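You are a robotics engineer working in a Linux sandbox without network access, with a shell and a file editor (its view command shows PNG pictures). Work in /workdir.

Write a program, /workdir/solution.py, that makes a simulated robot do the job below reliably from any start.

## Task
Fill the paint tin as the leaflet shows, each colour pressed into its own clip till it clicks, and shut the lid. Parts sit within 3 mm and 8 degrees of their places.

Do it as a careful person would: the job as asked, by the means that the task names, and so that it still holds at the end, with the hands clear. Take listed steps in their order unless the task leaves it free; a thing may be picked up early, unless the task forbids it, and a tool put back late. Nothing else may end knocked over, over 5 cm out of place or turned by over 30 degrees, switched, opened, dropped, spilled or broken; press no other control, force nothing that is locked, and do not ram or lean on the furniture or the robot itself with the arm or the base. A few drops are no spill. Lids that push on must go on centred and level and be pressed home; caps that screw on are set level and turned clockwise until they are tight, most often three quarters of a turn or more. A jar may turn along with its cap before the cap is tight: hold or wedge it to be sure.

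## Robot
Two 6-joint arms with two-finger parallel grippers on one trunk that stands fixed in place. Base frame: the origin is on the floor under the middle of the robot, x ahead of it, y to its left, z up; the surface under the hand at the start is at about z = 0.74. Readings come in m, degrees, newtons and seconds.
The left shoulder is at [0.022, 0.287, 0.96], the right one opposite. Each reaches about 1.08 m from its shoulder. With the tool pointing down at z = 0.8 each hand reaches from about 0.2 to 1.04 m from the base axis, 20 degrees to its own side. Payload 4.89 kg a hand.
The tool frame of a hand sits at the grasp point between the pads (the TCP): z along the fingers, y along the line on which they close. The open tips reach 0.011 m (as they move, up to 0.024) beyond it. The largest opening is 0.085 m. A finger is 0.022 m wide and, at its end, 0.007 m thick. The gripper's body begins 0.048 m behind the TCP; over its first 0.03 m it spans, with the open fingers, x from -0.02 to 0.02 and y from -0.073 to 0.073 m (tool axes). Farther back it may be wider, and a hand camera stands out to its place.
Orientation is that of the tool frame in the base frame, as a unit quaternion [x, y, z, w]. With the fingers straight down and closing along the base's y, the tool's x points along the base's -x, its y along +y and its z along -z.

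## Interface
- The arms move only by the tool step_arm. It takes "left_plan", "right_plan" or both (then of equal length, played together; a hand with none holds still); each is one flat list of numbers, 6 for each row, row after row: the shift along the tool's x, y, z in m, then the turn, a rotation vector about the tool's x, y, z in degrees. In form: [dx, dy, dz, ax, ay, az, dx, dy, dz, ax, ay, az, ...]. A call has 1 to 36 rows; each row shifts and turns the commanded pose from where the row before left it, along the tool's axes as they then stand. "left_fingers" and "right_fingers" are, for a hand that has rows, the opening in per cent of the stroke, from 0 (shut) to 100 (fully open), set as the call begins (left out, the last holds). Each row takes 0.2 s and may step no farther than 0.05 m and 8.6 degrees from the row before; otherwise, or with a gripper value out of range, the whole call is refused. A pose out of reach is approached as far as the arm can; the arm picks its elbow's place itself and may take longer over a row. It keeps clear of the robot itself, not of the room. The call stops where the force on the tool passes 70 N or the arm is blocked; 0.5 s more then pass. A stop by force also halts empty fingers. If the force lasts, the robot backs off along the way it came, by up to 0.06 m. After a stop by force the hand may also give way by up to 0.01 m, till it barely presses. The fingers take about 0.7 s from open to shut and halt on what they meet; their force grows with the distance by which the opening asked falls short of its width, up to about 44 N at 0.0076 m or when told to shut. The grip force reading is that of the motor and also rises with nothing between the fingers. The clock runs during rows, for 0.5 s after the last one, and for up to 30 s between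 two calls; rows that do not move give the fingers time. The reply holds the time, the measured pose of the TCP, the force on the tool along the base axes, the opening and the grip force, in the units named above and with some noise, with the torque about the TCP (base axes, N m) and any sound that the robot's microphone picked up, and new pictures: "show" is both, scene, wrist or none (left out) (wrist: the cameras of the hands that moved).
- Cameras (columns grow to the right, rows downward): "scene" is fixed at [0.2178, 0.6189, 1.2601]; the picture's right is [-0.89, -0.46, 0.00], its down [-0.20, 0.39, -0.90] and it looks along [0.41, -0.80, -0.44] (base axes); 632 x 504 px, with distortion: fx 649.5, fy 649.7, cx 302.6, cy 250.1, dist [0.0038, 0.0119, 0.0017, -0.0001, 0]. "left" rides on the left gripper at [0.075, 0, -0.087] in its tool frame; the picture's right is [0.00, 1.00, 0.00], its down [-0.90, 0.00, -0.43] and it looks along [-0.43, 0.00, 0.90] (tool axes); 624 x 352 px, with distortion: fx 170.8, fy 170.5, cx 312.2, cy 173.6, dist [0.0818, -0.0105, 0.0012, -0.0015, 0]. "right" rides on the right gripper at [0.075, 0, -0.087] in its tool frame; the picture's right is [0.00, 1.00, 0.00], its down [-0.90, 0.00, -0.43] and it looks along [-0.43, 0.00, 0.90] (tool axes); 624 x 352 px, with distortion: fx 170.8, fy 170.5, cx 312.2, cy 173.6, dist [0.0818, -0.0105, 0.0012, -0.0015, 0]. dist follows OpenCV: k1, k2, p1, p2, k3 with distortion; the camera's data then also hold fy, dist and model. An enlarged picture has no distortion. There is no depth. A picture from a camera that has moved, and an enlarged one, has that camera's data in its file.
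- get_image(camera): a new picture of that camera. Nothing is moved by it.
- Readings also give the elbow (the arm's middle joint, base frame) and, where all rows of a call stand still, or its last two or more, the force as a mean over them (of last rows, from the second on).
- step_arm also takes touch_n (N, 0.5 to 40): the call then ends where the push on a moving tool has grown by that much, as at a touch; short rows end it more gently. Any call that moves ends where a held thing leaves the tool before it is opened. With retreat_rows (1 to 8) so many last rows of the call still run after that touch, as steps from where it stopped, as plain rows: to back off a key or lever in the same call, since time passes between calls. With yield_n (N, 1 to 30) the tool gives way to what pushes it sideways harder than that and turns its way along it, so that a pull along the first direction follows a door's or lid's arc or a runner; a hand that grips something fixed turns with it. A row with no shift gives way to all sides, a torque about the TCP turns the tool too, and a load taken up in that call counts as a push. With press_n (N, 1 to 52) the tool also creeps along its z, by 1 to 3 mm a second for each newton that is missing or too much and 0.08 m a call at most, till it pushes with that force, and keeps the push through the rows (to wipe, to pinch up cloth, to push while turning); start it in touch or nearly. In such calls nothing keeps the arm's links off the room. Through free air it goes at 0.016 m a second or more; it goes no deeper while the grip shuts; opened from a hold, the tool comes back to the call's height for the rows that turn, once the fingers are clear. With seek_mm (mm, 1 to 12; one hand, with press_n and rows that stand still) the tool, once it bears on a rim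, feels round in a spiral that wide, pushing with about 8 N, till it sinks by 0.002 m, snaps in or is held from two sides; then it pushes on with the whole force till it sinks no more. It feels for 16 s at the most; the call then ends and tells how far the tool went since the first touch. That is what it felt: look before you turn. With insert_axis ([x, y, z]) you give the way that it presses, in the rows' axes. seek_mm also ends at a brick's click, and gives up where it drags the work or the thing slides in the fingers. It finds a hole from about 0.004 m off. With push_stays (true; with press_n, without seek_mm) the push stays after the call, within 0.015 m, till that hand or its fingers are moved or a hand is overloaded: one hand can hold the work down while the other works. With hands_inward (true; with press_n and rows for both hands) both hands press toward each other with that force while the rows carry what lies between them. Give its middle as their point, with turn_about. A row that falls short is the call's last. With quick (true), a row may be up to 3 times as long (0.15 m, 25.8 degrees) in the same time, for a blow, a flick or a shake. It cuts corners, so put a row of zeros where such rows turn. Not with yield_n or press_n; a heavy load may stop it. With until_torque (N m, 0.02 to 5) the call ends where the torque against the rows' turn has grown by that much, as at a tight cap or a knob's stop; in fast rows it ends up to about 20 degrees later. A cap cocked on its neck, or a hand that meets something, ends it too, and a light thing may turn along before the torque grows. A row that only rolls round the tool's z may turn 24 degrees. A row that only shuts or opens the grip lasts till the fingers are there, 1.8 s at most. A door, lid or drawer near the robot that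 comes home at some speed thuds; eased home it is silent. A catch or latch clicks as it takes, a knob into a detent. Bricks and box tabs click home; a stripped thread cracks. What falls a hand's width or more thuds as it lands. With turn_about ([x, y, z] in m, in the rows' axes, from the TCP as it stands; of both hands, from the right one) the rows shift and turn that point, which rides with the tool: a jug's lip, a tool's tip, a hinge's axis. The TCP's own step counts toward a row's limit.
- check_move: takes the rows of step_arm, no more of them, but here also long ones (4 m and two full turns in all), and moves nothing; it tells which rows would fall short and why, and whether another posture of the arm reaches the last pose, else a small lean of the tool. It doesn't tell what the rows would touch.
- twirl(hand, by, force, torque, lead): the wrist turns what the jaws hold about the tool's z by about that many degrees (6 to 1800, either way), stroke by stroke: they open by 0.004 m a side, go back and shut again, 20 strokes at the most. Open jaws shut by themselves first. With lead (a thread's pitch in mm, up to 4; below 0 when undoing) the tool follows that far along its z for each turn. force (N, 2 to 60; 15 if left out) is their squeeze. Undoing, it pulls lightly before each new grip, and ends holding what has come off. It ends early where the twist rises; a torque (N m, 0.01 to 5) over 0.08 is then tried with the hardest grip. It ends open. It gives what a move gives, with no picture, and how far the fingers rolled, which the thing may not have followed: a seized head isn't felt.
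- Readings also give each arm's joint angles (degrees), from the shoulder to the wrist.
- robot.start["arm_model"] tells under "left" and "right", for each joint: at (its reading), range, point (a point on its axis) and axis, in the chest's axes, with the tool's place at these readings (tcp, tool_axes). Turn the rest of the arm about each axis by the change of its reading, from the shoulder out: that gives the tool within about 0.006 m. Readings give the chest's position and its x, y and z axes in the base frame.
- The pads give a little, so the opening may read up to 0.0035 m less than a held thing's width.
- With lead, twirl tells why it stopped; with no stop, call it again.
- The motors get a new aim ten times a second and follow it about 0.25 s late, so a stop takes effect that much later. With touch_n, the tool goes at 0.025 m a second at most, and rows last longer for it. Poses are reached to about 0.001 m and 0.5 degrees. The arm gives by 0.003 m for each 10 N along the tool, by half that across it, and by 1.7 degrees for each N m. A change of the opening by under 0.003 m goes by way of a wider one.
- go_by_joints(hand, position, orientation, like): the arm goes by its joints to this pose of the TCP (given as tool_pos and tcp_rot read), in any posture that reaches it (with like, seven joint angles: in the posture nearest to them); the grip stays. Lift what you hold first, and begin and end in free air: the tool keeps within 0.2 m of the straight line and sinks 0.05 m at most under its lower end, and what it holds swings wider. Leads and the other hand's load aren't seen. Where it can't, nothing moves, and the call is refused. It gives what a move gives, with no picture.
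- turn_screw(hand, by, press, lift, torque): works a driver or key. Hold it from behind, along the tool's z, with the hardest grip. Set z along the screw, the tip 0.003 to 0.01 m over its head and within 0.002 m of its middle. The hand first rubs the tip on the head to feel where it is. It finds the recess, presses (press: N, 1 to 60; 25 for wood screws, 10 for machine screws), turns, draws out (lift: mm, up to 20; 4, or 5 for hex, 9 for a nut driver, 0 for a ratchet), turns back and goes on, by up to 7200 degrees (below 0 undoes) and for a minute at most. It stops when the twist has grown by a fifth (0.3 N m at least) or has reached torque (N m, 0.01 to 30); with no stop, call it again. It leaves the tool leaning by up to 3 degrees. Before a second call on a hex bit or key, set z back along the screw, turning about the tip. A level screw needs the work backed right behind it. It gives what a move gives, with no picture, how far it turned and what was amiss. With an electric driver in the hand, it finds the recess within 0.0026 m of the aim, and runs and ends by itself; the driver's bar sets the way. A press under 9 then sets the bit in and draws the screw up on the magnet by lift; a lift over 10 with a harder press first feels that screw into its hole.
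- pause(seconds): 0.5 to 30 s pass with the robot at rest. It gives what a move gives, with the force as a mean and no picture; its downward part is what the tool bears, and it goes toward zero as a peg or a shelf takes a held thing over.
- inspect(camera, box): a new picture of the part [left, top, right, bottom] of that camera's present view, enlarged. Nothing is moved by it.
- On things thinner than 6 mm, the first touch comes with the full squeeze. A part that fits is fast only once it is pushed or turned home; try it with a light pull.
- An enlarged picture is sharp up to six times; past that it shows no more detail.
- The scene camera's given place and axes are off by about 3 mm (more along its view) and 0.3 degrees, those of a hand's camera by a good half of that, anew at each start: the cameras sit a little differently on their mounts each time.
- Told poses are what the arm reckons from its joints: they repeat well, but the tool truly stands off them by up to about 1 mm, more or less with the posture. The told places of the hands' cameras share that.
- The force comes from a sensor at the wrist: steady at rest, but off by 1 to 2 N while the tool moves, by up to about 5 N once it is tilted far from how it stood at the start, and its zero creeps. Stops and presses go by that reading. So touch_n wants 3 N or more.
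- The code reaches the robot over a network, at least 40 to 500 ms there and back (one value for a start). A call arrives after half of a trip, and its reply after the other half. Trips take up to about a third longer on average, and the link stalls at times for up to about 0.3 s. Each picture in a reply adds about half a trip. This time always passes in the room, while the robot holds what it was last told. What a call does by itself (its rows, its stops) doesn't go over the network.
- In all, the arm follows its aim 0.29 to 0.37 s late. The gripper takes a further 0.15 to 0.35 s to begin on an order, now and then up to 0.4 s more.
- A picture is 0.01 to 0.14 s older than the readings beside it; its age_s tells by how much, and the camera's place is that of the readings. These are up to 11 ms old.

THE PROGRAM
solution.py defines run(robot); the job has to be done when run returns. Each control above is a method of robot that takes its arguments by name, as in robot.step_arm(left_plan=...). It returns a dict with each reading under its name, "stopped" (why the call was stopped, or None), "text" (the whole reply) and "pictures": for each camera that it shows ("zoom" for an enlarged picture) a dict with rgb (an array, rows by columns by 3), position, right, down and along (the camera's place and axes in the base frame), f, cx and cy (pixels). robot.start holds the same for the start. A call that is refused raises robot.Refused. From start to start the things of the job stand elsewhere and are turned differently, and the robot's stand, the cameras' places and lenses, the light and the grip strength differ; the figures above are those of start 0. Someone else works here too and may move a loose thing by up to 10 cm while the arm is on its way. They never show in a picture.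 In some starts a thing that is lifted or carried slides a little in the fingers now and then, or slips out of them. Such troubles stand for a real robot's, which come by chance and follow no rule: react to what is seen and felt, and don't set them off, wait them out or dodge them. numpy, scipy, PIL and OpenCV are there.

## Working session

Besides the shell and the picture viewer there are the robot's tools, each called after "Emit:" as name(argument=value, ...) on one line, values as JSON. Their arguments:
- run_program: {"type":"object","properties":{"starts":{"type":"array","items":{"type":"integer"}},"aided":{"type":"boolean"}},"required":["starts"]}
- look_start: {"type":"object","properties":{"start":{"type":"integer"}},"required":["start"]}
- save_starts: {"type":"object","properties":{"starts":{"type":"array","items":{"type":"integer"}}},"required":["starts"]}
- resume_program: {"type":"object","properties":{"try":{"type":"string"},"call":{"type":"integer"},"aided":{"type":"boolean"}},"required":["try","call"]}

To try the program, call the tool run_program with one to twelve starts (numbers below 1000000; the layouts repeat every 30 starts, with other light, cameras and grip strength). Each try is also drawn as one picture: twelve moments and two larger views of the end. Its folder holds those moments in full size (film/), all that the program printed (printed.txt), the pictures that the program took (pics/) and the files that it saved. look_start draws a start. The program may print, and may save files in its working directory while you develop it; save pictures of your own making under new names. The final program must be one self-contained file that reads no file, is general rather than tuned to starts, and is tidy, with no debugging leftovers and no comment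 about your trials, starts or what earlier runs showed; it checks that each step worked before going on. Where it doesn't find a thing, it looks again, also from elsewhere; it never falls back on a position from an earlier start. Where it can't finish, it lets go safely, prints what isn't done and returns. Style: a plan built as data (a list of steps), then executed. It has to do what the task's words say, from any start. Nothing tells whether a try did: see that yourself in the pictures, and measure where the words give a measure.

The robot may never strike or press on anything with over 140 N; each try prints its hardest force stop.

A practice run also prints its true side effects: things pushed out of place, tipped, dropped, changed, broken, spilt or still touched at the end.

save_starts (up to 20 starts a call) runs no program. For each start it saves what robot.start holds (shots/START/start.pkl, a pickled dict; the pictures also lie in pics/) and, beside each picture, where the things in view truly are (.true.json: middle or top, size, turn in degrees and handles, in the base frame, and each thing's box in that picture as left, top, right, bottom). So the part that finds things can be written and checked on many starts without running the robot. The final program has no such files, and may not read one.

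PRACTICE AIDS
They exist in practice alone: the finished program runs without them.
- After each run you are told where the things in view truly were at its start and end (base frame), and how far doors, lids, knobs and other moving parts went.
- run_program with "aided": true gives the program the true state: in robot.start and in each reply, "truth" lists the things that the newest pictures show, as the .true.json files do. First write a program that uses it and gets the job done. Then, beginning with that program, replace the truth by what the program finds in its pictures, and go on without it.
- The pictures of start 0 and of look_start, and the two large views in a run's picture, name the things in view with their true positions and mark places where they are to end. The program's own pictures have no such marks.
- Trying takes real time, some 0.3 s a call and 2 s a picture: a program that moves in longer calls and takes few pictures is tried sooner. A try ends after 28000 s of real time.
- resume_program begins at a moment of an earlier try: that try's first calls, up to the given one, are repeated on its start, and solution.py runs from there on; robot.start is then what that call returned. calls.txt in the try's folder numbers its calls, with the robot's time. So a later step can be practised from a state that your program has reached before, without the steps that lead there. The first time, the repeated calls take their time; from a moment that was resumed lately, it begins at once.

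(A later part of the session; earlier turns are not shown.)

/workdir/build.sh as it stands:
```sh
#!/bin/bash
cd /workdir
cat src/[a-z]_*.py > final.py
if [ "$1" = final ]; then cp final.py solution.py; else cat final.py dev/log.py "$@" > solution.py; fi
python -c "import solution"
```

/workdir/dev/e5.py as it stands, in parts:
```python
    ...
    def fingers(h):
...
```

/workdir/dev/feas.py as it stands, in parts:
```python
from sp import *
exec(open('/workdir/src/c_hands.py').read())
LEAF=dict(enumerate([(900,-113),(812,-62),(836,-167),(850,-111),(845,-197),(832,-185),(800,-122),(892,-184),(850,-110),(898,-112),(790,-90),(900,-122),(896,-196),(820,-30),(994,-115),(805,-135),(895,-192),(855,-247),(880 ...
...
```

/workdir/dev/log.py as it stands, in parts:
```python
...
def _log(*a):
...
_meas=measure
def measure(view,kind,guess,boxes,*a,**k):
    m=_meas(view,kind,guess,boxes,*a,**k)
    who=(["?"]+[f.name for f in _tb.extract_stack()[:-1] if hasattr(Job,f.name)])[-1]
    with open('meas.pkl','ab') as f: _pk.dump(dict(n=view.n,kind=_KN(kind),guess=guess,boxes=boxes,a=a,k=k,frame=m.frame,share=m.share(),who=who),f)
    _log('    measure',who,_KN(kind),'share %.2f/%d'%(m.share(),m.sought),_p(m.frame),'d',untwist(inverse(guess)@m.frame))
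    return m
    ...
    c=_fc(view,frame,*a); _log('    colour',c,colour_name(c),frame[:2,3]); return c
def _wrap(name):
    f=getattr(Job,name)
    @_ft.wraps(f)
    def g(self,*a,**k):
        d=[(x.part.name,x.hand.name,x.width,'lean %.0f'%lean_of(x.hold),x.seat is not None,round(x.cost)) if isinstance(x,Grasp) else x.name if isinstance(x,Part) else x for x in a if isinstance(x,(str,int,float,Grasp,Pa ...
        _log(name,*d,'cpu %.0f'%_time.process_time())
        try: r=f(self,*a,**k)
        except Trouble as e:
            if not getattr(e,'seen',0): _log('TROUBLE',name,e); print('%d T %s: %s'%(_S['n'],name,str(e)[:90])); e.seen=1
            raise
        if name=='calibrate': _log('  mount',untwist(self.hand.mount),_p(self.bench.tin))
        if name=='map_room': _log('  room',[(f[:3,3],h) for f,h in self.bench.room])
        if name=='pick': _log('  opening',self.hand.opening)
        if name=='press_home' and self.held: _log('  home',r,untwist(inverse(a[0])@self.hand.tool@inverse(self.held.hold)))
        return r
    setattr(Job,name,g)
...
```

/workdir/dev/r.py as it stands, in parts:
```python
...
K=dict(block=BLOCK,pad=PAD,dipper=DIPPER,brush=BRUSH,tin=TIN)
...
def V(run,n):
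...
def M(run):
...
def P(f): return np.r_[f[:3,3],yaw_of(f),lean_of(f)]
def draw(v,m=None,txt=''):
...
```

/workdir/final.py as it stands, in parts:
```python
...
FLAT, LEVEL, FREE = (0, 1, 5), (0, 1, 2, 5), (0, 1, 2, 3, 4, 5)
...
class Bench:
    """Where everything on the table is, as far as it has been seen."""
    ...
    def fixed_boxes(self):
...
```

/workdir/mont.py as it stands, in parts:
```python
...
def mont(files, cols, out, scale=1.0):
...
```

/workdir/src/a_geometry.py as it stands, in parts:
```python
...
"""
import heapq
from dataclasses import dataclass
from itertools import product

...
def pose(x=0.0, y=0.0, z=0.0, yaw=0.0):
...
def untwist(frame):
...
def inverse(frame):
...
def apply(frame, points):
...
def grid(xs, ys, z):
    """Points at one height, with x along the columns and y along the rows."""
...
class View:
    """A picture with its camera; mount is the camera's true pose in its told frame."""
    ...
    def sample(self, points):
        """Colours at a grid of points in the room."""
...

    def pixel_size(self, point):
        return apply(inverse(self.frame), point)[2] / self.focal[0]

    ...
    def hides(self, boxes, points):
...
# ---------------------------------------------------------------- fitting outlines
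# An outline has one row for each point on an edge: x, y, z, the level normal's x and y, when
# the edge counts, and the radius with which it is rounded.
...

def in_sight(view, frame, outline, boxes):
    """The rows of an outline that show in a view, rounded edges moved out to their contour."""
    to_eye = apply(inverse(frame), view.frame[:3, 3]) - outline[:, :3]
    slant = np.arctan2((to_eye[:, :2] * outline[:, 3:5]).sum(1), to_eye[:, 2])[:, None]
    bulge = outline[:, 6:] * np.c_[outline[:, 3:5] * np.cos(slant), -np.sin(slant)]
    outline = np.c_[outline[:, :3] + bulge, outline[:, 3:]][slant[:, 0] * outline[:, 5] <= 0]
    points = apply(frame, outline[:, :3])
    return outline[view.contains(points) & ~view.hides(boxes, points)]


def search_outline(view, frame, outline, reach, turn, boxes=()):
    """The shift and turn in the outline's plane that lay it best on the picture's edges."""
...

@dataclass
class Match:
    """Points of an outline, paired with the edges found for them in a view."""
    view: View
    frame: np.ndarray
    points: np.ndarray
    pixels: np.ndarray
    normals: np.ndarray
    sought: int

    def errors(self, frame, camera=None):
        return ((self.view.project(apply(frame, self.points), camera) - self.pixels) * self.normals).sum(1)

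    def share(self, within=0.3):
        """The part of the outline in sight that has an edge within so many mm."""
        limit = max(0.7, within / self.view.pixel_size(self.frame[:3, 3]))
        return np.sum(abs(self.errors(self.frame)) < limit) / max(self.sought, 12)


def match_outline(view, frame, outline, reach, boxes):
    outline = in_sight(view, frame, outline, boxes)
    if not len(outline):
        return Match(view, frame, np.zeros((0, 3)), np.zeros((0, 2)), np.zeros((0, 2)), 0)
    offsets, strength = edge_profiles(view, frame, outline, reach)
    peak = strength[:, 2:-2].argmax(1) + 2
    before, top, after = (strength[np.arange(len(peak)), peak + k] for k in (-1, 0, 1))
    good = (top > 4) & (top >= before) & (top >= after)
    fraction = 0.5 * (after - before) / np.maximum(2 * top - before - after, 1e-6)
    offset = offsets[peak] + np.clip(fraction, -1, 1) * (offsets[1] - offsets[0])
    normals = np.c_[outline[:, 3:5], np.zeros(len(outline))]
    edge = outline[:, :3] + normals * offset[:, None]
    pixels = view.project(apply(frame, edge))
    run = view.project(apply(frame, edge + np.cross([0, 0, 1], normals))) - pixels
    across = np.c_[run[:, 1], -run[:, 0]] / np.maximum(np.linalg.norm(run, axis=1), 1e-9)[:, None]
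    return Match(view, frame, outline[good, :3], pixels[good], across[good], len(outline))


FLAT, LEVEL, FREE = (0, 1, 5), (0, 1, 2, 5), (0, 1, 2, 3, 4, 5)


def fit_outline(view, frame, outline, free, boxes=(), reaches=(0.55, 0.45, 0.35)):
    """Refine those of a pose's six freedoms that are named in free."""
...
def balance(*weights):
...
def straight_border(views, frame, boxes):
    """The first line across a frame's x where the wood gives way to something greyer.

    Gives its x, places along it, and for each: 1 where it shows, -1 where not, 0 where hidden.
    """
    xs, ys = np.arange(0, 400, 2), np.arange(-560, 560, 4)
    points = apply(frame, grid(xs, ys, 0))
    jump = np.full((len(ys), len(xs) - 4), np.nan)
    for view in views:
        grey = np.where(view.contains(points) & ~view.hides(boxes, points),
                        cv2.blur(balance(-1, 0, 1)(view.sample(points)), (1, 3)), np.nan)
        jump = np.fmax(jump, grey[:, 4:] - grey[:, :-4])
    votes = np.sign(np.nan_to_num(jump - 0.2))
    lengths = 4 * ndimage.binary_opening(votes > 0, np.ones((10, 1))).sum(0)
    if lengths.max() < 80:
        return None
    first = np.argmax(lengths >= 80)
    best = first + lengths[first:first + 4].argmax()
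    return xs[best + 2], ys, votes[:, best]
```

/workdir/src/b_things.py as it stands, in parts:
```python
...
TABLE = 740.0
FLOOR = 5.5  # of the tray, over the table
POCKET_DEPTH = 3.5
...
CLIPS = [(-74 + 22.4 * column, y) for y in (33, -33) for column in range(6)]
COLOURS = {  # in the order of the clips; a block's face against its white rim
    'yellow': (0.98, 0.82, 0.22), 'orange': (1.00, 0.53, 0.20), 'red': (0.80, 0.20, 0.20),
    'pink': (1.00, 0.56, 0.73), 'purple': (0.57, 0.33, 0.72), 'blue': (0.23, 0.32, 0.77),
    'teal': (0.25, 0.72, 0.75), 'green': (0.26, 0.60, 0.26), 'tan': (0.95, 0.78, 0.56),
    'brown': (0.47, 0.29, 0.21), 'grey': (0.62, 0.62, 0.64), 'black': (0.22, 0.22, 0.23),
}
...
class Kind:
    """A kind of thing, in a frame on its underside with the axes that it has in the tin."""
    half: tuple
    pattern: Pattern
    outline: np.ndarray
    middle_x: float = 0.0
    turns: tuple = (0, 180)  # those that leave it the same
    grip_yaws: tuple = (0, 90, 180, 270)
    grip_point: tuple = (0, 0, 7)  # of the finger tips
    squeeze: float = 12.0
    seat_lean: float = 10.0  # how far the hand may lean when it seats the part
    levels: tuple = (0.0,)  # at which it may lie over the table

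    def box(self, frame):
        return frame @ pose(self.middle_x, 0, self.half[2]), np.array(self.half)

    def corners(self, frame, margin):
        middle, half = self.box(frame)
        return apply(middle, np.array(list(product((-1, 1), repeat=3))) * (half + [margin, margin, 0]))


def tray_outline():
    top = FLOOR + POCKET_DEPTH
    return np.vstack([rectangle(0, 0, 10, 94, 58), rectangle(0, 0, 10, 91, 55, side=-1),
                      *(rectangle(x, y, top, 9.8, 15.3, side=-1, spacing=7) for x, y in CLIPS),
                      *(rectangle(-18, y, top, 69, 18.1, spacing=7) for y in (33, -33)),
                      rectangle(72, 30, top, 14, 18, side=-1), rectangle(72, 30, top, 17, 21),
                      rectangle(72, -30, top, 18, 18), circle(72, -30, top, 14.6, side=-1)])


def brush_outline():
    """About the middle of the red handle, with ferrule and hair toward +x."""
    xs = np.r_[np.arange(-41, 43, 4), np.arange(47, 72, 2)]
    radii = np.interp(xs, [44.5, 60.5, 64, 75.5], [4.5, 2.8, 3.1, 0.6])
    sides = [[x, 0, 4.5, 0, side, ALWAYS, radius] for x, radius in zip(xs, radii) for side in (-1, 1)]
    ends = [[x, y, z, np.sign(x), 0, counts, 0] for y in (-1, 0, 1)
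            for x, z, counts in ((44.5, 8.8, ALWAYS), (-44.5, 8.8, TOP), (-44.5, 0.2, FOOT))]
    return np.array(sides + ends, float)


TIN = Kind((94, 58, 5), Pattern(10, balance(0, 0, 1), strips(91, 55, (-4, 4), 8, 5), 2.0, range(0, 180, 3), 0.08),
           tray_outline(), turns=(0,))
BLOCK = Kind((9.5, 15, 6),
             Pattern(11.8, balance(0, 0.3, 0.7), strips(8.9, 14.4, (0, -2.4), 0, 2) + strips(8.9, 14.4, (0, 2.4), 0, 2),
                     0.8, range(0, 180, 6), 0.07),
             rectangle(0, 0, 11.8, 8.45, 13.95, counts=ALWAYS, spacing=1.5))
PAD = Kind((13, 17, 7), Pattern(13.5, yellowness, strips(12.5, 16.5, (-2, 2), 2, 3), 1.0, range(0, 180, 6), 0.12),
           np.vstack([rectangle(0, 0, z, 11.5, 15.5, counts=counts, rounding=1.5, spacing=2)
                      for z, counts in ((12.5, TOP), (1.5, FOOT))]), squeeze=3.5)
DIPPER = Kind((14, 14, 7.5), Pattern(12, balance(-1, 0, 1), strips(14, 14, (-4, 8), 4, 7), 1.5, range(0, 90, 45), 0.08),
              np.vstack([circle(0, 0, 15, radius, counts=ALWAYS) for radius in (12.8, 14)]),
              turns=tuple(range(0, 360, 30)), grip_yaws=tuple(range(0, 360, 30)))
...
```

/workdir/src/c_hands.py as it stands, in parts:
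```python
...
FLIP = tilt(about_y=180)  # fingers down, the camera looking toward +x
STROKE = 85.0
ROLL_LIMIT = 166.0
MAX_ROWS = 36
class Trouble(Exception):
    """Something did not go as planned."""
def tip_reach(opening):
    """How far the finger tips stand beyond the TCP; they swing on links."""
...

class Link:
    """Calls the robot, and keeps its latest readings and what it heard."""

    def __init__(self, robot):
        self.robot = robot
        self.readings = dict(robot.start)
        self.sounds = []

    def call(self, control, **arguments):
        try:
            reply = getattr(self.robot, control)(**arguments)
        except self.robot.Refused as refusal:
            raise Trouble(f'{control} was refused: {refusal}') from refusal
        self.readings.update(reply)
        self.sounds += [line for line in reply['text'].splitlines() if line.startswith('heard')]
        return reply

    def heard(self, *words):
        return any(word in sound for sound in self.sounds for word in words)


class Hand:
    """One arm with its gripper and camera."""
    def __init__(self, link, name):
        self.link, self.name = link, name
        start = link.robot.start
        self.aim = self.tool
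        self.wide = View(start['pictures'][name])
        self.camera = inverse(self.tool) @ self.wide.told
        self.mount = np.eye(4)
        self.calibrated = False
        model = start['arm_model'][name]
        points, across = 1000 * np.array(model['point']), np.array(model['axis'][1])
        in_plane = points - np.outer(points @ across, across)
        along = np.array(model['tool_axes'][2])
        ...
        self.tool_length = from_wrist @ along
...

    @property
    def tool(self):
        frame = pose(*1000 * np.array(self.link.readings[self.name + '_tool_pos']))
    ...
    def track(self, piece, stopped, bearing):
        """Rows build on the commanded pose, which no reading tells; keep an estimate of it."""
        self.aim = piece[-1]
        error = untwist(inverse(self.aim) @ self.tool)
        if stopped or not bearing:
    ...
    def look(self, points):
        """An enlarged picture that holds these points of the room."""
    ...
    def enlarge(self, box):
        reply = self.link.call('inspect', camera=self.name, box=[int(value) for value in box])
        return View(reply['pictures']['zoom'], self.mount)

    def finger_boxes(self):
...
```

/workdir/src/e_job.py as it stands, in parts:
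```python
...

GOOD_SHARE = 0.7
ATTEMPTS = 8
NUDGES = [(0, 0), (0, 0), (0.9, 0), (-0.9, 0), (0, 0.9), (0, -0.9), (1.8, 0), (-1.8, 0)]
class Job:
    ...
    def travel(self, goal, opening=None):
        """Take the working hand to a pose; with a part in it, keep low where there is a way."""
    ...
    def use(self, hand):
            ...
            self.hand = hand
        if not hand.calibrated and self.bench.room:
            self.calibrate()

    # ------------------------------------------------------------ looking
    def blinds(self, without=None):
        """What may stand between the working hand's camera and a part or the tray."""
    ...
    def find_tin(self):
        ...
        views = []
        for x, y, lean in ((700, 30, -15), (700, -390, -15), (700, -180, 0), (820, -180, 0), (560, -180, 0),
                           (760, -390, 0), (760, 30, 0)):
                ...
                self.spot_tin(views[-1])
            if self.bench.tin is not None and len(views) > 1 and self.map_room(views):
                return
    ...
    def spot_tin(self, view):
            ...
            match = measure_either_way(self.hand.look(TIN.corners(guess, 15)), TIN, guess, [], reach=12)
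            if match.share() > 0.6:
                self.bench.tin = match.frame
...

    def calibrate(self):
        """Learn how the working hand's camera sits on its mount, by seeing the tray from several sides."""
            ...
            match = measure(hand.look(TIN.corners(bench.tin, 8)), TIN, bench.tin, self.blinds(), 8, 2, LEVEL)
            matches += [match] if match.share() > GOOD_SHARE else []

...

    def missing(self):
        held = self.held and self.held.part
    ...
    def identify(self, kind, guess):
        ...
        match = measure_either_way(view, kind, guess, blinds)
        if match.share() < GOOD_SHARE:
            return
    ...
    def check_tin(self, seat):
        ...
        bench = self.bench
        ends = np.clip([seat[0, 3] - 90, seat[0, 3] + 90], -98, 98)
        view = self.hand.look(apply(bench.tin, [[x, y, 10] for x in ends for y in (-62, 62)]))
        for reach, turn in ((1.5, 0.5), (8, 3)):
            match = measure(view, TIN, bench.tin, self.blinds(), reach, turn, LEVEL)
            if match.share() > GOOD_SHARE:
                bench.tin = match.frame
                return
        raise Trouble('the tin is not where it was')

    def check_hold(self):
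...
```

```bash
cd /workdir && python - <<'EOF'
s=open('src/a_geometry.py').read()
a=s.index("# An outline has one row"); b=s.index("def in_sight")
s=s[:a]+'''# An outline has one row for each point on an edge: x, y, z, the level normal's x and y, when the
# edge counts, the radius with which it is rounded, and how the picture changes along the normal.

ALWAYS, TOP, FOOT = 0, 1, -1  # a wall's top counts where the wall is hidden, its foot where it shows
EITHER, BRIGHTER, DARKER = 0, 1, -1


def rectangle(x, y, z, half_x, half_y, side=1, counts=TOP, rounding=0.0, change=EITHER, spacing=5.0):
    rows = []
    for sign in (-1, 1):
        for t in np.linspace(-1, 1, int(2 * half_y / spacing) + 1) * (half_y - 2.3):
            rows.append([x + sign * half_x, y + t, z, side * sign, 0, counts, rounding, change])
        for t in np.linspace(-1, 1, int(2 * half_x / spacing) + 1) * (half_x - 2.3):
            rows.append([x + t, y + sign * half_y, z, 0, side * sign, counts, rounding, change])
    return np.array(rows, float)


def circle(x, y, z, radius, side=1, counts=TOP):
    angles = np.linspace(0, 2 * np.pi, 32, endpoint=False)
    return np.array([[x + radius * c, y + radius * s, z, side * c, side * s, counts, 0, EITHER]
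                     for c, s in zip(np.cos(angles), np.sin(angles))], float)


def edge_profiles(view, frame, outline, reach):
    """Offsets along the normals, and there each outline point's step in colour; over 1, it is no grain."""
    points, normals = apply(frame, outline[:, :3]), outline[:, 3:5] @ frame[:3, :2].T
    step = view.pixel_size(points.mean(0)) / 3
    count = int(reach / step) + 4
    offsets = np.arange(-count, count + 1) * step
    sideways = np.cross(frame[:3, 2], normals)[:, None, None] * np.linspace(-1.2, 1.2, 7)[:, None]
    colours = view.sample(points[:, None, None] + normals[:, None, None] * offsets[:, None, None] + sideways).mean(2)
    slopes = 3 * ndimage.gaussian_filter1d(colours, 2.0, axis=1, order=1, mode='nearest')
    slopes *= slopes * outline[:, 7, None, None] >= 0
    grain = 1.5 + colours.mean((1, 2))[:, None] / 80
    return offsets, np.linalg.norm(slopes, axis=2) / grain


'''+s[b:]
s=s.replace("bulge = outline[:, 6:] *","bulge = outline[:, 6:7] *")
s=s.replace("/ max(self.sought, 12)","/ max(self.sought, 3)")
s=s.replace('''    def pixel_size(self, point):''','''    def tinted(self, tint):
        """The same view, its brightness replaced by a function of the colour."""
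        view = copy(self)
        view.rgb = np.dstack([np.clip(60 + 50 * tint(cv2.GaussianBlur(self.rgb, (0, 0), 1)), 0, 255)] * 3)
        return view

    def pixel_size(self, point):''')
s=s.replace("import heapq\n","import heapq\nfrom copy import copy\n")
open('src/a_geometry.py','w').write(s)

s=open('src/b_things.py').read()
a=s.index("    'yellow': (0.98"); b=s.index("}",a)
s=s[:a]+'''    'yellow': (0.92, 0.78, 0.22), 'orange': (0.97, 0.52, 0.22), 'red': (0.77, 0.23, 0.22),
    'pink': (0.95, 0.56, 0.69), 'purple': (0.47, 0.31, 0.59), 'blue': (0.24, 0.33, 0.70),
    'teal': (0.30, 0.65, 0.65), 'green': (0.28, 0.55, 0.25), 'tan': (0.87, 0.73, 0.55),
    'brown': (0.43, 0.29, 0.22), 'grey': (0.60, 0.61, 0.62), 'black': (0.26, 0.26, 0.27),
'''+s[b:]
s=s.replace("    middle_x: float = 0.0\n","    proof: np.ndarray = None  # the edges by which a fit is judged, if not all\n    edge_tint: object = None\n    middle_x: float = 0.0\n")
s=s.replace("[[x, 0, 4.5, 0, side, ALWAYS, radius]","[[x, 0, 4.5, 0, side, ALWAYS, radius, EITHER]").replace("np.sign(x), 0, counts, 0]","np.sign(x), 0, counts, 0, EITHER]")
s=s.replace("rectangle(0, 0, 10, 94, 58), rectangle(0, 0, 10, 91, 55, side=-1),","rectangle(0, 0, 10, 94, 58), rectangle(0, 0, 10, 91, 55, side=-1, change=BRIGHTER),")
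s=s.replace("tray_outline(), turns=(0,))","""tray_outline(), turns=(0,),
           proof=np.vstack([rectangle(0, 0, z, 91, 55, side=-1, counts=counts, change=BRIGHTER)
                            for z, counts in ((10, TOP), (FLOOR, FOOT))]))""")
s=s.replace("counts=ALWAYS, spacing=1.5))","counts=ALWAYS, change=BRIGHTER, spacing=1.5))")
s=s.replace("rounding=1.5, spacing=2)","rounding=1.5, change=DARKER, spacing=2)").replace("squeeze=3.5)","edge_tint=balance(0, 1, -1), squeeze=3.5)")
a=s.index("def measure(view"); 
s=s[:a]+'''@dataclass
class Sighting:
    frame: np.ndarray
    quality: float

    @property
    def good(self):
        return self.quality > 0.6


def measure(view, kind, guess, boxes, reach=5.0, turn=8.0, free=FLAT):
    """Fit a thing's outline near a guess of its pose; its edges have to show both across and along it."""
    if kind is DIPPER:
        turn, free = 0, free[:-1]
    if kind.edge_tint:
        view = view.tinted(kind.edge_tint)
    guess = search_outline(view, guess, kind.outline, reach, turn, boxes)
    guess = search_outline(view, guess, kind.outline, min(reach, 4), turn / 3, boxes)
    frame = fit_outline(view, guess, kind.outline, free, boxes).frame
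    proof = kind.outline if kind.proof is None else kind.proof
    return Sighting(frame, min(match_outline(view, frame, proof[abs(proof[:, column]) > 0.7], 0.6, boxes).share(0.45)
                               for column in (3, 4)))


def measure_either_way(view, kind, guess, boxes, reach=6.0):
    """The same, for a guess that may be the wrong way round."""
    ways = (0,) if 180 in kind.turns else (0, 180)
    sightings = [measure(view, kind, guess @ pose(yaw=way), boxes, reach) for way in ways]
    return max(sightings, key=lambda seen: seen.good + match_outline(view, seen.frame, kind.outline, 0.4, boxes).share())


def face_colour(view, frame, boxes):
    """A block's colour against the rim beside it, so that light and shade cancel."""
    normals = np.pad(BLOCK.outline[:, 3:5], ((0, 0), (0, 1)))
    face, rim = (apply(frame, BLOCK.outline[:, :3] + out * normals) for out in (-1.8, 0.5))
    shown = ~view.hides(boxes, rim)
    return np.median((view.sample(face) / np.maximum(view.sample(rim), 1))[shown], axis=0)


def colour_name(colour):
    """The nearest of the leaflet's colours; brightness counts for less, since glare adds to it."""
    differences = colour - np.array(list(COLOURS.values()))
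    differences -= 0.6 * differences.mean(1, keepdims=True)
    return list(COLOURS)[np.linalg.norm(differences, axis=1).argmin()]
'''
open('src/b_things.py','w').write(s)

s=open('src/c_hands.py').read()
s=s.replace('''class Link:''','''def finger_outline(opening):
    """The grey plates of the fingers, in PLATES, a frame on their side toward the camera."""
    pad, end = opening / 2, tip_reach(opening) - 3
    rows = [[side * (pad + y), end - z, depth, side, 0, ALWAYS, 0, EITHER] for side in (-1, 1)
            for y, depth in ((0, -22), (1.47, 0), (6.51, 0)) for z in range(5, 32, 2)]
    rows += [[side * (pad + y), end - z, 0, 0, 1, ALWAYS, 0, change] for side in (-1, 1)
             for y in np.linspace(2.9, 5.1, 6) for z, change in ((0, BRIGHTER), (34.1, EITHER))]
    return np.array(rows)


class Link:''')
s=s.replace("STROKE = 85.0\n","PLATES = np.array([[0, 0, 1, 11], [1, 0, 0, 0], [0, 1, 0, 0], [0, 0, 0, 1.0]])\nSTROKE = 85.0\n")
s=s.replace('''        self.aim = self.tool
        self.wide''','''        self.aim = self.tool = self.told_tool()
        self.wide''')
s=s.replace('''    @property
    def tool(self):''','''    def told_tool(self):''')
s=s.replace("        self.aim = piece[-1]\n","        self.aim, self.tool = piece[-1], self.told_tool()\n")
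s=s.replace('''        return View(reply['pictures']['zoom'], self.mount)
''','''        view = View(reply['pictures']['zoom'], self.mount)
        self.tool = view.told @ inverse(self.camera)
        return view

    def calibrate(self):
        """Learn how the camera sits on its mount from where it sees the open fingers."""
        view = self.look(apply(self.tool, list(product((-16, 16), (-55, 55), (-32, 18)))))
        outline, plates = finger_outline(self.opening), self.tool @ PLATES
        fits = [fit_outline(view, search_outline(view, plates @ pose(z=depth), outline, 7, 0), outline,
                            (0, 1, 2), reaches=(0.9, 0.6, 0.4)) for depth in (-3, -1.5, 0, 1.5, 3)]
        match = max(fits, key=Match.share)
        tips = match_outline(view, match.frame, outline[outline[:, 7] == BRIGHTER], 0.8, ())
        if match.share() > 0.65 and tips.share(0.5) > 0.7:
            self.mount = inverse(view.told) @ plates @ inverse(match.frame) @ view.frame
            self.calibrated = True
''')
open('src/c_hands.py','w').write(s)

s=open('src/e_job.py').read()
a=s.index("    def calibrate(self)"); b=s.index("    def missing")
s=s[:a]+s[b:]
s=s.replace('''        if not hand.calibrated and self.bench.room:
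            self.calibrate()
''','''        for x, y in ((430, 330), (430, 200), (520, 260)):
            if not hand.calibrated:
                self.travel(pose(x, np.copysign(y, hand.shoulder[1]), TABLE + 230) @ FLIP, STROKE)
                hand.calibrate()
        if not hand.calibrated:
            raise Trouble(f'the {hand.name} camera does not show its fingers')
''')
s=s.replace("match.share() > 0.6","match.good").replace("match.share() > GOOD_SHARE","match.good").replace("match.share() < GOOD_SHARE","not match.good").replace("GOOD_SHARE = 0.7\n","").replace("match","seen_it").replace("seen_it","sighting")
s=s.replace("((700, 30, -15), (700, -390, -15), (700, -180, 0), (820","((700, -180, 0), (700, -390, -15), (700, 30, -15), (820").replace("len(views) > 1","len(views) > 2")
open('src/e_job.py','w').write(s)
s=open('dev/log.py').read()
s=s.replace("share=m.share(),","share=m.quality,").replace("'share %.2f/%d'%(m.share(),m.sought)","'q %.2f'%m.quality")
s=s.replace("def _wrap(name):","""_cal=Hand.calibrate
def _cl(self):
    _cal(self); _log('calibrate',self.name,self.calibrated,untwist(self.camera@self.mount@inverse(self.camera))[:3])
Hand.calibrate=_cl
def _wrap(name):""")
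open('dev/log.py','w').write(s)
EOF
./build.sh; cd dev; cat > t1.py <<'EOF'
from r import *
for run in ('011','012_start31','012_start52'):
  for m in M(run):
    if m['kind']=='block' and m['share']>.9 or m['kind']=='tin' and m['share']<.3: continue
    v=V(run,m['n']); r=measure(v,K[m['kind']],m['guess'],m['boxes'],*m['a'],**m['k'])
    print(m['n'],m['who'],m['kind'],'%.2f -> %.2f'%(m['share'],r.quality),'%.2f'%match_outline(v,r.frame,K[m['kind']].outline,.4,m['boxes']).share(),P(r.frame))
b=Bench([]); b.tin=pose(629,-92,740,-95)
views=[V('012_start52',n) for n in (7,12,17)]
d,ys,votes=straight_border(views,pose(689,-92,740),[(f,h+8) for f,h in b.fixed_boxes()])
print(689+d,''.join('-.+'[int(x)+1] for x in votes))
ims=[draw(v) for v in views[:2]]
m=[m for m in M('011') if m['kind']=='brush'][1]; v=V('011',m['n'])
G=apply(m['frame'],grid(np.arange(-55,85,.2),np.arange(15,-15,-.2),8.0)); ims.append(v.sample(G).clip(0,255).astype(np.uint8)[...,::-1])
p=v.sample(apply(m['frame'],grid(np.arange(-55,85,.1),[0],8.9)))[0]; d=np.linalg.norm(np.diff(ndimage.gaussian_filter1d(p,2,axis=0),axis=0),axis=1)
from scipy.signal import find_peaks
print(-55+.1*find_peaks(d,height=1.5)[0])
v=V('011',67); m=M('011')[-1]; ims.append(draw(v,match_outline(v,m['frame'],TIN.proof,.6,m['boxes'])))
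mont(ims,2,'/workdir/v/a.png',1)
EOF
python t1.py
```

```text
4 spot_tin tin 0.55 -> 0.00 0.49 [767.3  -94.48 740.    91.42   0.  ]
4 spot_tin tin 0.91 -> 0.57 0.90 [767.08 -85.71 740.   -88.59   0.  ]
8 calibrate tin 0.98 -> 0.65 0.93 [763.74 -86.91 739.25 -88.62   0.  ]
10 calibrate tin 0.93 -> 0.80 0.84 [765.5  -86.71 739.35 -88.62   0.  ]
12 calibrate tin 0.95 -> 0.83 0.87 [766.56 -85.58 739.22 -88.62   0.  ]
14 calibrate tin 0.74 -> 0.80 0.93 [766.07 -83.66 739.56 -88.58   0.  ]
16 calibrate tin 0.79 -> 0.00 0.75 [767.31 -86.54 739.83 -88.54   0.  ]
21 identify block 0.81 -> 1.00 1.00 [ 632.28 -264.75  740.     73.6     0.  ]
26 identify block 0.19 -> 1.00 1.00 [639.62  21.01 740.   111.8    0.  ]
27 identify brush 0.58 -> 0.60 0.59 [ 626.68 -144.42  749.9   107.42    0.  ]
27 identify brush 0.81 -> 0.50 0.81 [ 626.91 -145.18  749.9   -72.65    0.  ]
28 identify dipper 0.41 -> 0.22 0.22 [638.98  16.43 740.    45.     0.  ]
35 identify dipper 0.97 -> 0.81 0.89 [ 558.54 -356.71  740.     45.      0.  ]
39 identify pad 0.68 -> 0.41 0.21 [767.2  210.37 740.   170.66   0.  ]
49 identify pad 0.59 -> 0.50 0.07 [767.65 213.47 740.   170.81   0.  ]
57 identify pad 0.89 -> 0.25 0.00 [766.13 209.61 740.   170.33   0.  ]
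67 check_tin tin 0.69 -> 0.00 0.61 [766.82 -84.66 740.19 -89.41   0.  ]
67 check_tin tin 0.69 -> 0.18 0.64 [766.83 -81.83 740.28 -89.37   0.  ]
8 spot_tin tin 0.57 -> 0.00 0.49 [ 653.65 -138.75  740.     91.23    0.  ]
8 spot_tin tin 0.90 -> 0.57 0.82 [ 653.49 -130.09  740.    -88.81    0.  ]
18 spot_tin tin 0.45 -> 0.00 0.42 [ 628.37 -100.75  740.     85.06    0.  ]
18 spot_tin tin 0.63 -> 0.00 0.59 [629.14 -91.94 740.   -94.98   0.  ]
797 ----------------------------------------------------------------------------------------++++-++++++++++++++++++++++++--+-+-------................................----------------------------------------------------------------------------------------------++++++++++++++++++++.....
[-54.  -52.1 -47.1 -46.2 -45.5 -44.4 -43.6 -42.7 -38.9 -29.1 -25.  -19.2 -13.   -9.9  -8.6  -0.6  11.1  13.1  16.4  24.8  25.6  27.2  34.8  36.   43.8  44.7  45.4  51.   58.5  59.2  61.4  63.2  68.5
  70.3  71.8  72.8  73.6  76.   77.8  81.8  82.5]
```

View /workdir/v/a.png

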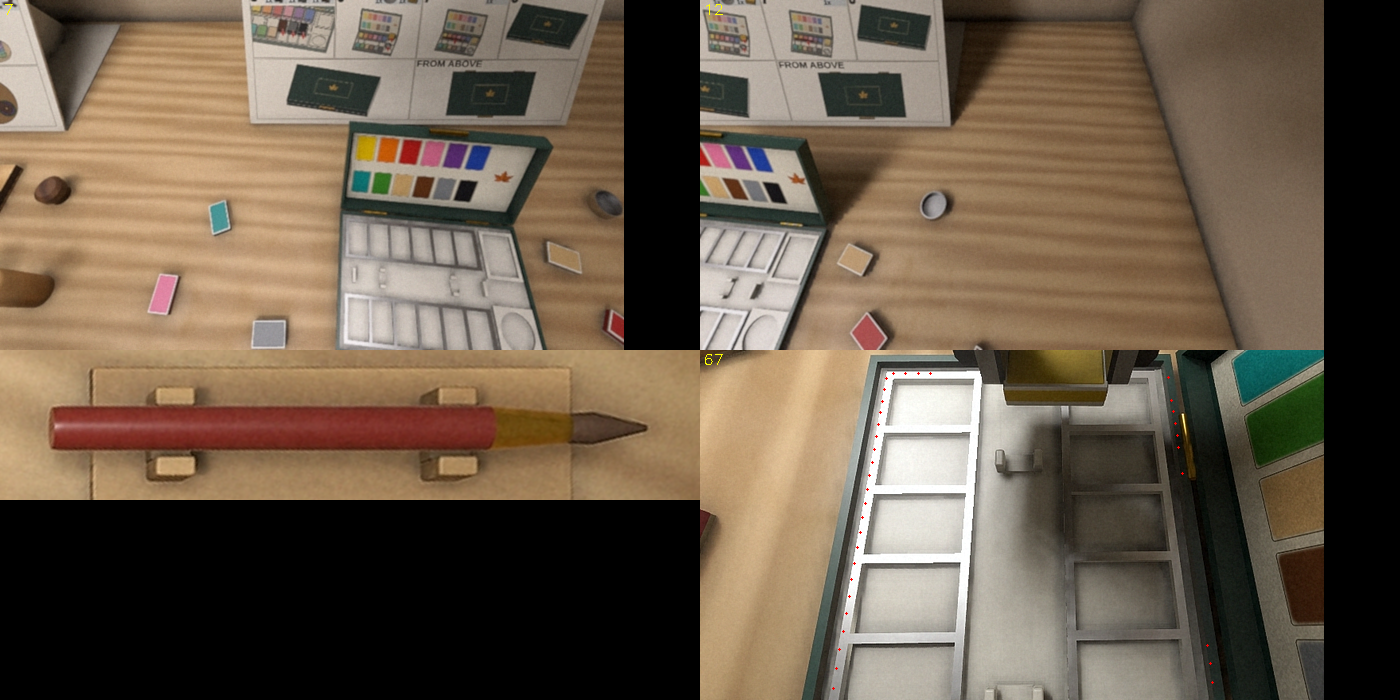

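```bash
cd /workdir && python - <<'EOF'
s=open('src/b_things.py').read()
s=s.replace("    proof: np.ndarray = None","    rough: np.ndarray = None  # more edges, to tell a fit from its look-alikes in the search\n    proof: np.ndarray = None")
a=s.index("def tray_outline"); b=s.index("def brush_outline")
s=s[:a]+'''def pocket_outline(z, counts):
    return np.vstack([*(rectangle(x, y, z, 9.8, 15.3, -1, counts, spacing=7) for x, y in CLIPS),
                      *(rectangle(-18, y, z, 69, 18.1, 1, counts, spacing=7) for y in (33, -33)),
                      rectangle(72, 30, z, 14, 18, -1, counts), rectangle(72, 30, z, 17, 21, 1, counts),
                      circle(72, -30, z, 14.6, -1, counts), rectangle(72, -30, z, 18, 18, 1, counts)])


def rim_outline():
    outer = rectangle(0, 0, 10, 94, 58, change=BRIGHTER, spacing=3)
    return np.vstack([outer[outer[:, 4] < 1], rectangle(0, 0, 10, 91, 55, side=-1, change=BRIGHTER, spacing=3)])


'''+s[b:]
a=s.index("           tray_outline(), turns"); b=s.index("BLOCK = Kind")
s=s[:a]+'''           np.vstack([rim_outline(), pocket_outline(FLOOR + POCKET_DEPTH, TOP)]),
           rough=np.vstack([rim_outline(), pocket_outline(FLOOR + POCKET_DEPTH, ALWAYS), pocket_outline(FLOOR, FOOT)]),
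           proof=rim_outline(), turns=(0,))
'''+s[b:]
s=s.replace('''    guess = search_outline(view, guess, kind.outline, reach, turn, boxes)
    guess = search_outline(view, guess, kind.outline, min(reach, 4), turn / 3, boxes)
''','''    rough = kind.outline if kind.rough is None else kind.rough
    guess = search_outline(view, guess, rough, reach, turn, boxes)
    guess = search_outline(view, guess, rough, min(reach, 4), turn / 3, boxes)
''')
s=s.replace("seen.good + match_outline","match_outline")
s=s.replace("for x, z, counts in ((44.5, 8.8, ALWAYS), (-44.5, 8.8, TOP), (-44.5, 0.2, FOOT))]","for x, counts in ((44.4, ALWAYS), (-44.4, TOP))]").replace("[[x, y, z, np.sign(x), 0, counts, 0, EITHER] for y in (-1, 0, 1)","[[x, y, 8.8, np.sign(x), 0, counts, 0, EITHER] for y in np.linspace(-1, 1, 6)")
s=s.replace("[44.5, 60.5, 64, 75.5], [4.5, 2.8, 3.1, 0.6]","[44.4, 60, 65, 75], [4.5, 2.8, 3.1, 0.6]")
open('src/b_things.py','w').write(s)
s=open('src/a_geometry.py').read()
s=s.replace("good = (top > 4)","good = (top > 1)")
s=s.replace('''np.ones((10, 1))).sum(0)''','''np.ones((10, 1)))[abs(ys) < 330].sum(0)''')
s=s.replace('''    best = first + lengths[first:first + 4].argmax()
    return xs[best + 2], ys, votes[:, best]''','''    return xs[first] + 7, ys, votes[:, first:first + 7].max(1)''')
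open('src/a_geometry.py','w').write(s)
EOF
./build.sh; cd dev; cat > t1.py <<'EOF'
from r import *
import time
for run in ('011','012_start31','012_start52'):
  for m in M(run):
    if m['kind']=='block' or m['kind']=='tin' and m['share']<.3: continue
    t=time.time(); v=V(run,m['n']); r=measure(v,K[m['kind']],m['guess'],m['boxes'],*m['a'],**m['k'])
    print(m['n'],m['who'],m['kind'],'%.2f -> %.2f'%(m['share'],r.quality),'%.2f'%match_outline(v,r.frame,K[m['kind']].outline,.4,m['boxes']).share(),P(r.frame),'%.1f'%(time.time()-t))
    if m['kind']=='pad':
        o=in_sight(v,r.frame,PAD.outline,[]); offs,st=edge_profiles(v.tinted(PAD.edge_tint),r.frame,o,2); e=offs[st.argmax(1)]
        print('   ',[(c,k,round(float(np.median(e[(o[:,5]==c)&(o[:,k]!=0)])),2)) for c in(1,-1) for k in (3,4) if ((o[:,5]==c)&(o[:,k]!=0)).any()])
b=Bench([]); b.tin=pose(629,-92,740,-95)
views=[V('012_start52',n) for n in (7,12,17)]
d,ys,votes=straight_border(views,pose(689,-92,740),[(f,h+8) for f,h in b.fixed_boxes()])
print(689+d,''.join('-.+'[int(x)+1] for x in votes[::2]))
EOF
python t1.py
```

```text
4 spot_tin tin 0.55 -> 0.14 0.46 [767.31 -94.5  740.    91.42   0.  ] 1.5
4 spot_tin tin 0.91 -> 0.78 0.93 [767.09 -85.72 740.   -88.6    0.  ] 1.3
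8 calibrate tin 0.98 -> 0.59 0.90 [763.74 -86.87 739.31 -88.62   0.  ] 0.2
10 calibrate tin 0.93 -> 0.72 0.86 [765.55 -86.7  739.31 -88.66   0.  ] 0.2
12 calibrate tin 0.95 -> 0.97 0.96 [766.56 -85.57 739.16 -88.62   0.  ] 0.2
14 calibrate tin 0.74 -> 0.37 0.80 [766.02 -83.69 739.49 -88.56   0.  ] 0.2
16 calibrate tin 0.79 -> 0.51 0.80 [764.07 -83.59 739.62 -88.58   0.  ] 0.2
27 identify brush 0.58 -> 0.71 0.62 [ 626.66 -144.38  749.9   107.46    0.  ] 0.1
27 identify brush 0.81 -> 1.00 0.86 [ 626.75 -144.67  749.9   -72.65    0.  ] 0.1
28 identify dipper 0.41 -> 0.31 0.38 [639.19  16.6  740.    45.     0.  ] 0.0
35 identify dipper 0.97 -> 0.81 0.91 [ 558.55 -356.73  740.     45.      0.  ] 0.0
39 identify pad 0.68 -> 1.00 0.29 [767.08 210.57 740.   170.38   0.  ] 0.1
    [(1, 3, -0.1), (1, 4, 0.2), (-1, 3, -0.15)]
49 identify pad 0.59 -> 1.00 0.12 [767.55 213.27 740.   170.86   0.  ] 0.1
    [(1, 3, -0.12), (1, 4, -0.24), (-1, 3, -0.12), (-1, 4, -0.24)]
57 identify pad 0.89 -> 1.00 0.00 [766.03 209.67 740.   170.4    0.  ] 0.1
    [(1, 3, -0.11), (1, 4, -0.06), (-1, 3, -0.11), (-1, 4, 0.0)]
67 check_tin tin 0.69 -> 1.00 0.73 [766.67 -84.79 740.08 -89.61   0.  ] 0.1
67 check_tin tin 0.69 -> 1.00 0.90 [764.21 -82.02 741.07 -89.37   0.  ] 0.4
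8 spot_tin tin 0.57 -> 0.11 0.42 [ 653.66 -138.74  740.     91.24    0.  ] 0.9
8 spot_tin tin 0.90 -> 0.96 0.85 [ 653.41 -130.09  740.    -88.79    0.  ] 0.9
18 spot_tin tin 0.45 -> 0.08 0.33 [628.74 -97.87 740.    85.1    0.  ] 1.2
18 spot_tin tin 0.63 -> 0.35 0.57 [629.4  -88.86 740.   -95.01   0.  ] 1.2
800 ------------------------------------------++++++++++++++++++++++++++++...........++++++++++++++++-------------------------------++++++++++..
```

```bash
cd /workdir/dev; cat > t2.py <<'EOF'
from r import *
rows=[];ims=[]
for run in ('011','012_start31','012_start52'):
  for m in M(run):
    if m['kind']!='tin' or m['share']<.6 or m['a'][0]<2: continue
    v=V(run,m['n']); r=measure(v,TIN,m['guess'],m['boxes'],*m['a'],**m['k'])
    f=fit_outline(v,r.frame,pocket_outline(9,TOP),FREE,m['boxes'],(.9,.7,.5,.4))
    o=in_sight(v,f.frame,TIN.proof,m['boxes']); offs,st=edge_profiles(v,f.frame,o,2); e=offs[st.argmax(1)]
    eye=apply(inverse(f.frame),v.frame[:3,3])-o[:,:3]; tn=(eye[:,:2]*o[:,3:5]).sum(1)/eye[:,2]
    out=[]
    for key in {(a,b,np.sign(a*x+b*y)) for x,y,_,a,b in o[:,:5]}:
        k=(o[:,3]==key[0])&(o[:,4]==key[1])&(np.sign((o[:,:2]*o[:,3:5]).sum(1))==key[2])
        out.append('%s%s tan%.2f e%.2f s%.0f n%.1f'%('xy'[int(abs(key[1]))],'io'[int(key[2]>0)],tn[k].mean(),np.median(e[k]),np.median(st[k].max(1)),np.median(st[k])))
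    print(m['n'],P(f.frame),'%.2f'%f.share(),sorted(out))
    if m['n'] in(14,18): ims.append(draw(v,match_outline(v,r.frame,TIN.outline,.6,m['boxes'])))
    offs,st=edge_profiles(v,f.frame,rectangle(0,0,5.5,10,5,counts=0,spacing=1),2); print('   noise',np.percentile(st,[50,90,99]))
mont(ims,2,'/workdir/v/a.png',1.3)
EOF
python t2.py
```

```text
4 [767.32 -85.93 739.32 -88.62   0.23] 0.95 ['xi tan-0.07 e0.92 s18 n1.6', 'xo tan-0.52 e-0.15 s25 n0.6', 'yi tan-0.26 e0.00 s28 n0.5']
   noise [0.27 0.64 1.1 ]
8 [763.72 -86.88 739.27 -88.57   0.19] 0.99 ['xo tan-0.19 e0.63 s2 n0.5', 'xo tan-0.55 e-0.21 s24 n1.0', 'yo tan-0.40 e0.00 s22 n0.9']
   noise [0.3  0.7  1.11]
10 [765.42 -86.71 739.55 -88.67   0.23] 0.91 ['xo tan-0.29 e-0.21 s11 n4.4', 'xo tan-0.37 e0.00 s18 n0.8', 'yi tan-0.01 e0.21 s8 n2.3']
   noise [0.28 0.67 1.12]
12 [766.51 -85.59 739.24 -88.65   0.17] 0.94 ['xo tan-0.33 e0.00 s17 n1.0', 'xo tan-0.41 e-0.21 s19 n2.2', 'yi tan-0.01 e0.21 s11 n2.2']
   noise [0.33 0.77 1.33]
14 [766.02 -83.66 739.58 -88.61   0.5 ] 0.99 ['xo tan-0.17 e2.07 s13 n0.9', 'xo tan-0.48 e-0.21 s4 n0.5', 'yo tan-0.34 e0.00 s4 n0.4']
   noise [0.32 0.74 1.23]
16 [764.04 -83.57 739.64 -88.57   0.35] 0.99 ['xo tan-0.14 e2.05 s8 n1.1', 'xo tan-0.60 e-0.23 s14 n0.6', 'yo tan-0.31 e0.00 s3 n0.4']
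   noise [0.32 0.7  1.03]
67 [764.29 -82.07 741.46 -89.27   0.58] 0.94 ['xo tan-0.70 e-0.11 s13 n0.1', 'yo tan-0.47 e0.00 s10 n0.3']
   noise [0.3  0.72 1.09]
8 [ 653.45 -129.49  741.32  -88.89    0.23] 0.88 ['xi tan-0.17 e0.17 s17 n1.8', 'xo tan-0.62 e-0.17 s18 n0.7', 'yo tan-0.03 e0.17 s18 n1.2']
   noise [0.18 0.46 0.7 ]
18 [629.42 -89.52 742.44 -94.95   0.27] 1.00 ['xo tan-0.01 e2.09 s5 n0.1', 'xo tan-0.43 e-0.16 s6 n0.8', 'yo tan-0.14 e0.00 s1 n0.2']
   noise [0.25 0.57 0.87]
```

View /workdir/v/a.png

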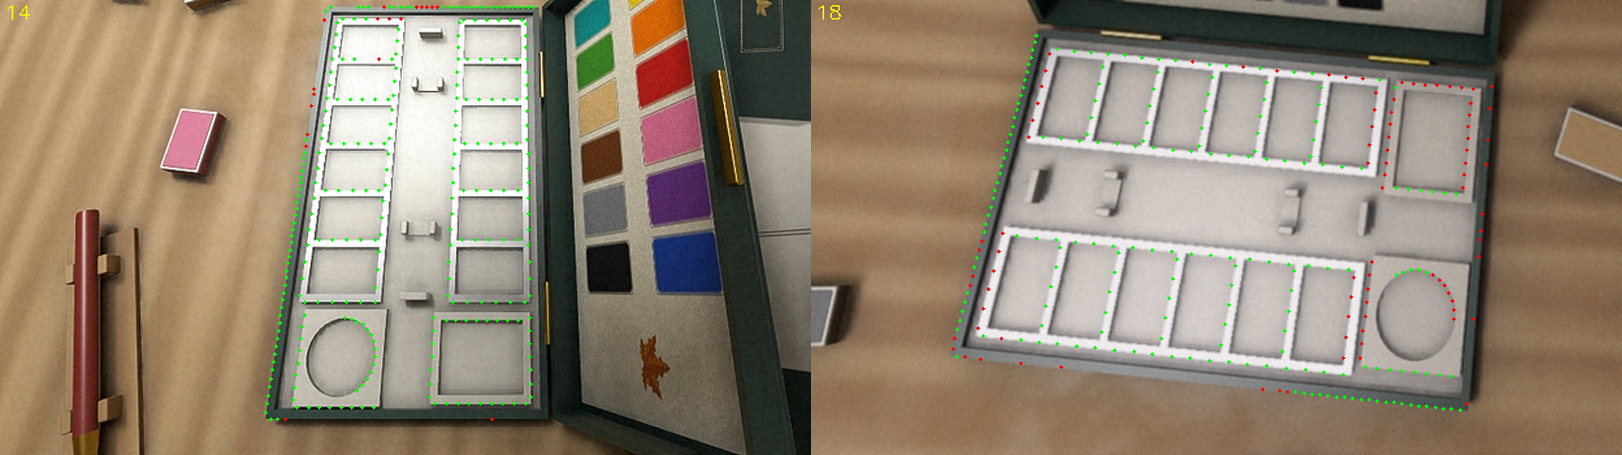

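```bash
cd /workdir && python - <<'EOF'
s=open('src/b_things.py').read()
s=s.replace("    proof: np.ndarray = None  # the edges by which a fit is judged, if not all\n","")
a=s.index("def rim_outline"); b=s.index("def brush_outline")
s=s[:a]+s[b:]
a=s.index("           np.vstack([rim_outline(), pocket"); b=s.index("BLOCK = Kind")
s=s[:a]+'''           pocket_outline(FLOOR + POCKET_DEPTH, TOP), turns=(0,),
           rough=np.vstack([pocket_outline(FLOOR + POCKET_DEPTH, ALWAYS), pocket_outline(FLOOR, FOOT),
                            rectangle(0, 0, 10, 94, 58, spacing=3),
                            rectangle(0, 0, 10, 91, 55, side=-1, change=BRIGHTER, spacing=3)]))
'''+s[b:]
s=s.replace('''    quality: float

    @property
    def good(self):
        return self.quality > 0.6''','''    shares: list  # of the edges across x, and across y, that were found where they belong

    @property
    def good(self):
        return min(self.shares) > 0.55''')
a=s.index("    proof = kind.outline"); b=s.index("def measure_either_way")
s=s[:a]+'''    across = [kind.outline[abs(kind.outline[:, column]) > 0.7] for column in (3, 4)]
    return Sighting(frame, [match_outline(view, frame, edges, 0.6, boxes).share(0.45) for edges in across])


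'''+s[b:]
s=s.replace("; its edges have to show both across and along it","")
s=s.replace("key=lambda seen: match_outline(view, seen.frame, kind.outline, 0.4, boxes).share())","key=lambda sighting: sum(sighting.shares))")
s=s.replace("rectangle(0, 0, z, 11.5, 15.5,","rectangle(0, 0, z, 11.4, 15.4,")
open('src/b_things.py','w').write(s)
s=open('src/a_geometry.py').read()
s=s.replace("grain = 1.5 + colours.mean((1, 2))[:, None] / 80","grain = 1.8 + colours.mean((1, 2))[:, None] / 70")
open('src/a_geometry.py','w').write(s)
s=open('src/e_job.py').read()
s=s.replace('''        for reach, turn in ((1.5, 0.5), (8, 3)):
            sighting = measure(view, TIN, bench.tin, self.blinds(), reach, turn, LEVEL)
            if sighting.good:
                bench.tin = sighting.frame
                return
        raise Trouble('the tin is not where it was')
''','''        sighting = measure(view, TIN, bench.tin, self.blinds(), 6, 1.5)
        if not sighting.good:
            raise Trouble('the tin is not where it was')
        bench.tin = sighting.frame
''').replace("seat[0, 3] - 90, seat[0, 3] + 90","seat[0, 3] - 125, seat[0, 3] + 125")
open('src/e_job.py','w').write(s)
s=open('dev/log.py').read()
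s=s.replace("share=m.quality,","share=min(m.shares),").replace("'q %.2f'%m.quality","'q',np.array(m.shares)")
s=s.replace("    return m\n","    if who=='check_hold': _log('       free',untwist(inverse(guess)@_meas(view,kind,m.frame,boxes,1,1,FREE).frame),'level',untwist(inverse(guess)@_meas(view,kind,m.frame,boxes,1,1,LEVEL).frame)[:3])\n    return m\n")
open('dev/log.py','w').write(s)
EOF
./build.sh
```

```text
(no output)
```

Emit:
run_program(starts=[0])

```text
start 0: the program ran to its end; ended at 111 s after 57 calls; force stops 0; side effects: none; picture: runs/013_start0/film.png
truly, at the start (base frame, m): paint tin middle [0.765, -0.085, 0.747], turned -89.0 degrees; travel brush middle [0.631, -0.16, 0.754], turned -72.0 degrees; dabbing pad middle [0.767, 0.213, 0.747], turned -9.0 degrees; water dipper middle [0.559, -0.358, 0.747], turned -146.0 degrees; watercolour block middle [0.633, -0.264, 0.746], turned -106.0 degrees; watercolour block middle [0.798, 0.096, 0.746], turned 51.0 degrees; watercolour block middle [0.507, -0.242, 0.746], turned -148.0 degrees; watercolour block middle [0.649, -0.067, 0.746], turned -5.0 degrees; watercolour block middle [0.751, -0.237, 0.746], turned -95.0 degrees; watercolour block middle [0.787, -0.292, 0.746], turned -30.0 degrees; watercolour block middle [0.531, 0.099, 0.746], turned -133.0 degrees; watercolour block middle [0.806, -0.382, 0.746], turned 149.0 degrees; watercolour block middle [0.638, 0.021, 0.746], turned -68.0 degrees; watercolour block middle [0.735, -0.307, 0.746], turned -38.0 degrees; watercolour block middle [0.653, 0.14, 0.746], turned 122.0 degrees; watercolour block middle [0.589, 0.029, 0.746], turned 179.0 degrees
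truly, at the end (base frame, m): paint tin middle [0.765, -0.085, 0.747], turned -89.0 degrees; travel brush middle [0.631, -0.16, 0.754], turned -72.0 degrees; dabbing pad middle [0.767, 0.213, 0.747], turned -9.0 degrees; water dipper middle [0.559, -0.358, 0.747], turned -146.0 degrees; watercolour block middle [0.796, -0.01, 0.752], turned -89.0 degrees; watercolour block middle [0.835, 0.043, 0.746], turned 48.0 degrees; watercolour block middle [0.507, -0.242, 0.746], turned -148.0 degrees; watercolour block middle [0.649, -0.067, 0.746], turned -5.0 degrees; watercolour block middle [0.751, -0.237, 0.746], turned -95.0 degrees; watercolour block middle [0.787, -0.292, 0.746], turned -30.0 degrees; watercolour block middle [0.531, 0.099, 0.746], turned -133.0 degrees; watercolour block middle [0.806, -0.382, 0.746], turned 149.0 degrees; watercolour block middle [0.638, 0.021, 0.746], turned -68.0 degrees; watercolour block middle [0.735, -0.307, 0.746], turned -38.0 degrees; watercolour block middle [0.653, 0.14, 0.746], turned 122.0 degrees; watercolour block middle [0.589, 0.029, 0.746], turned 179.0 degrees
56 T pick: the fingers did not close on the orange
Stopped: the fingers did not close on the orange. Not done: press the orange block into its clip; press the red block into its clip; press the pink block into its clip; press the purple block into its clip; press the blue block into its clip; press the teal block into its clip; press the green block into its clip; press the tan block into its clip; press the brown block into its clip; press the grey block into its clip; press the black block into its clip; put the dipper in its place; put the pad in its place; put the brush in its place; shut the lid.
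```

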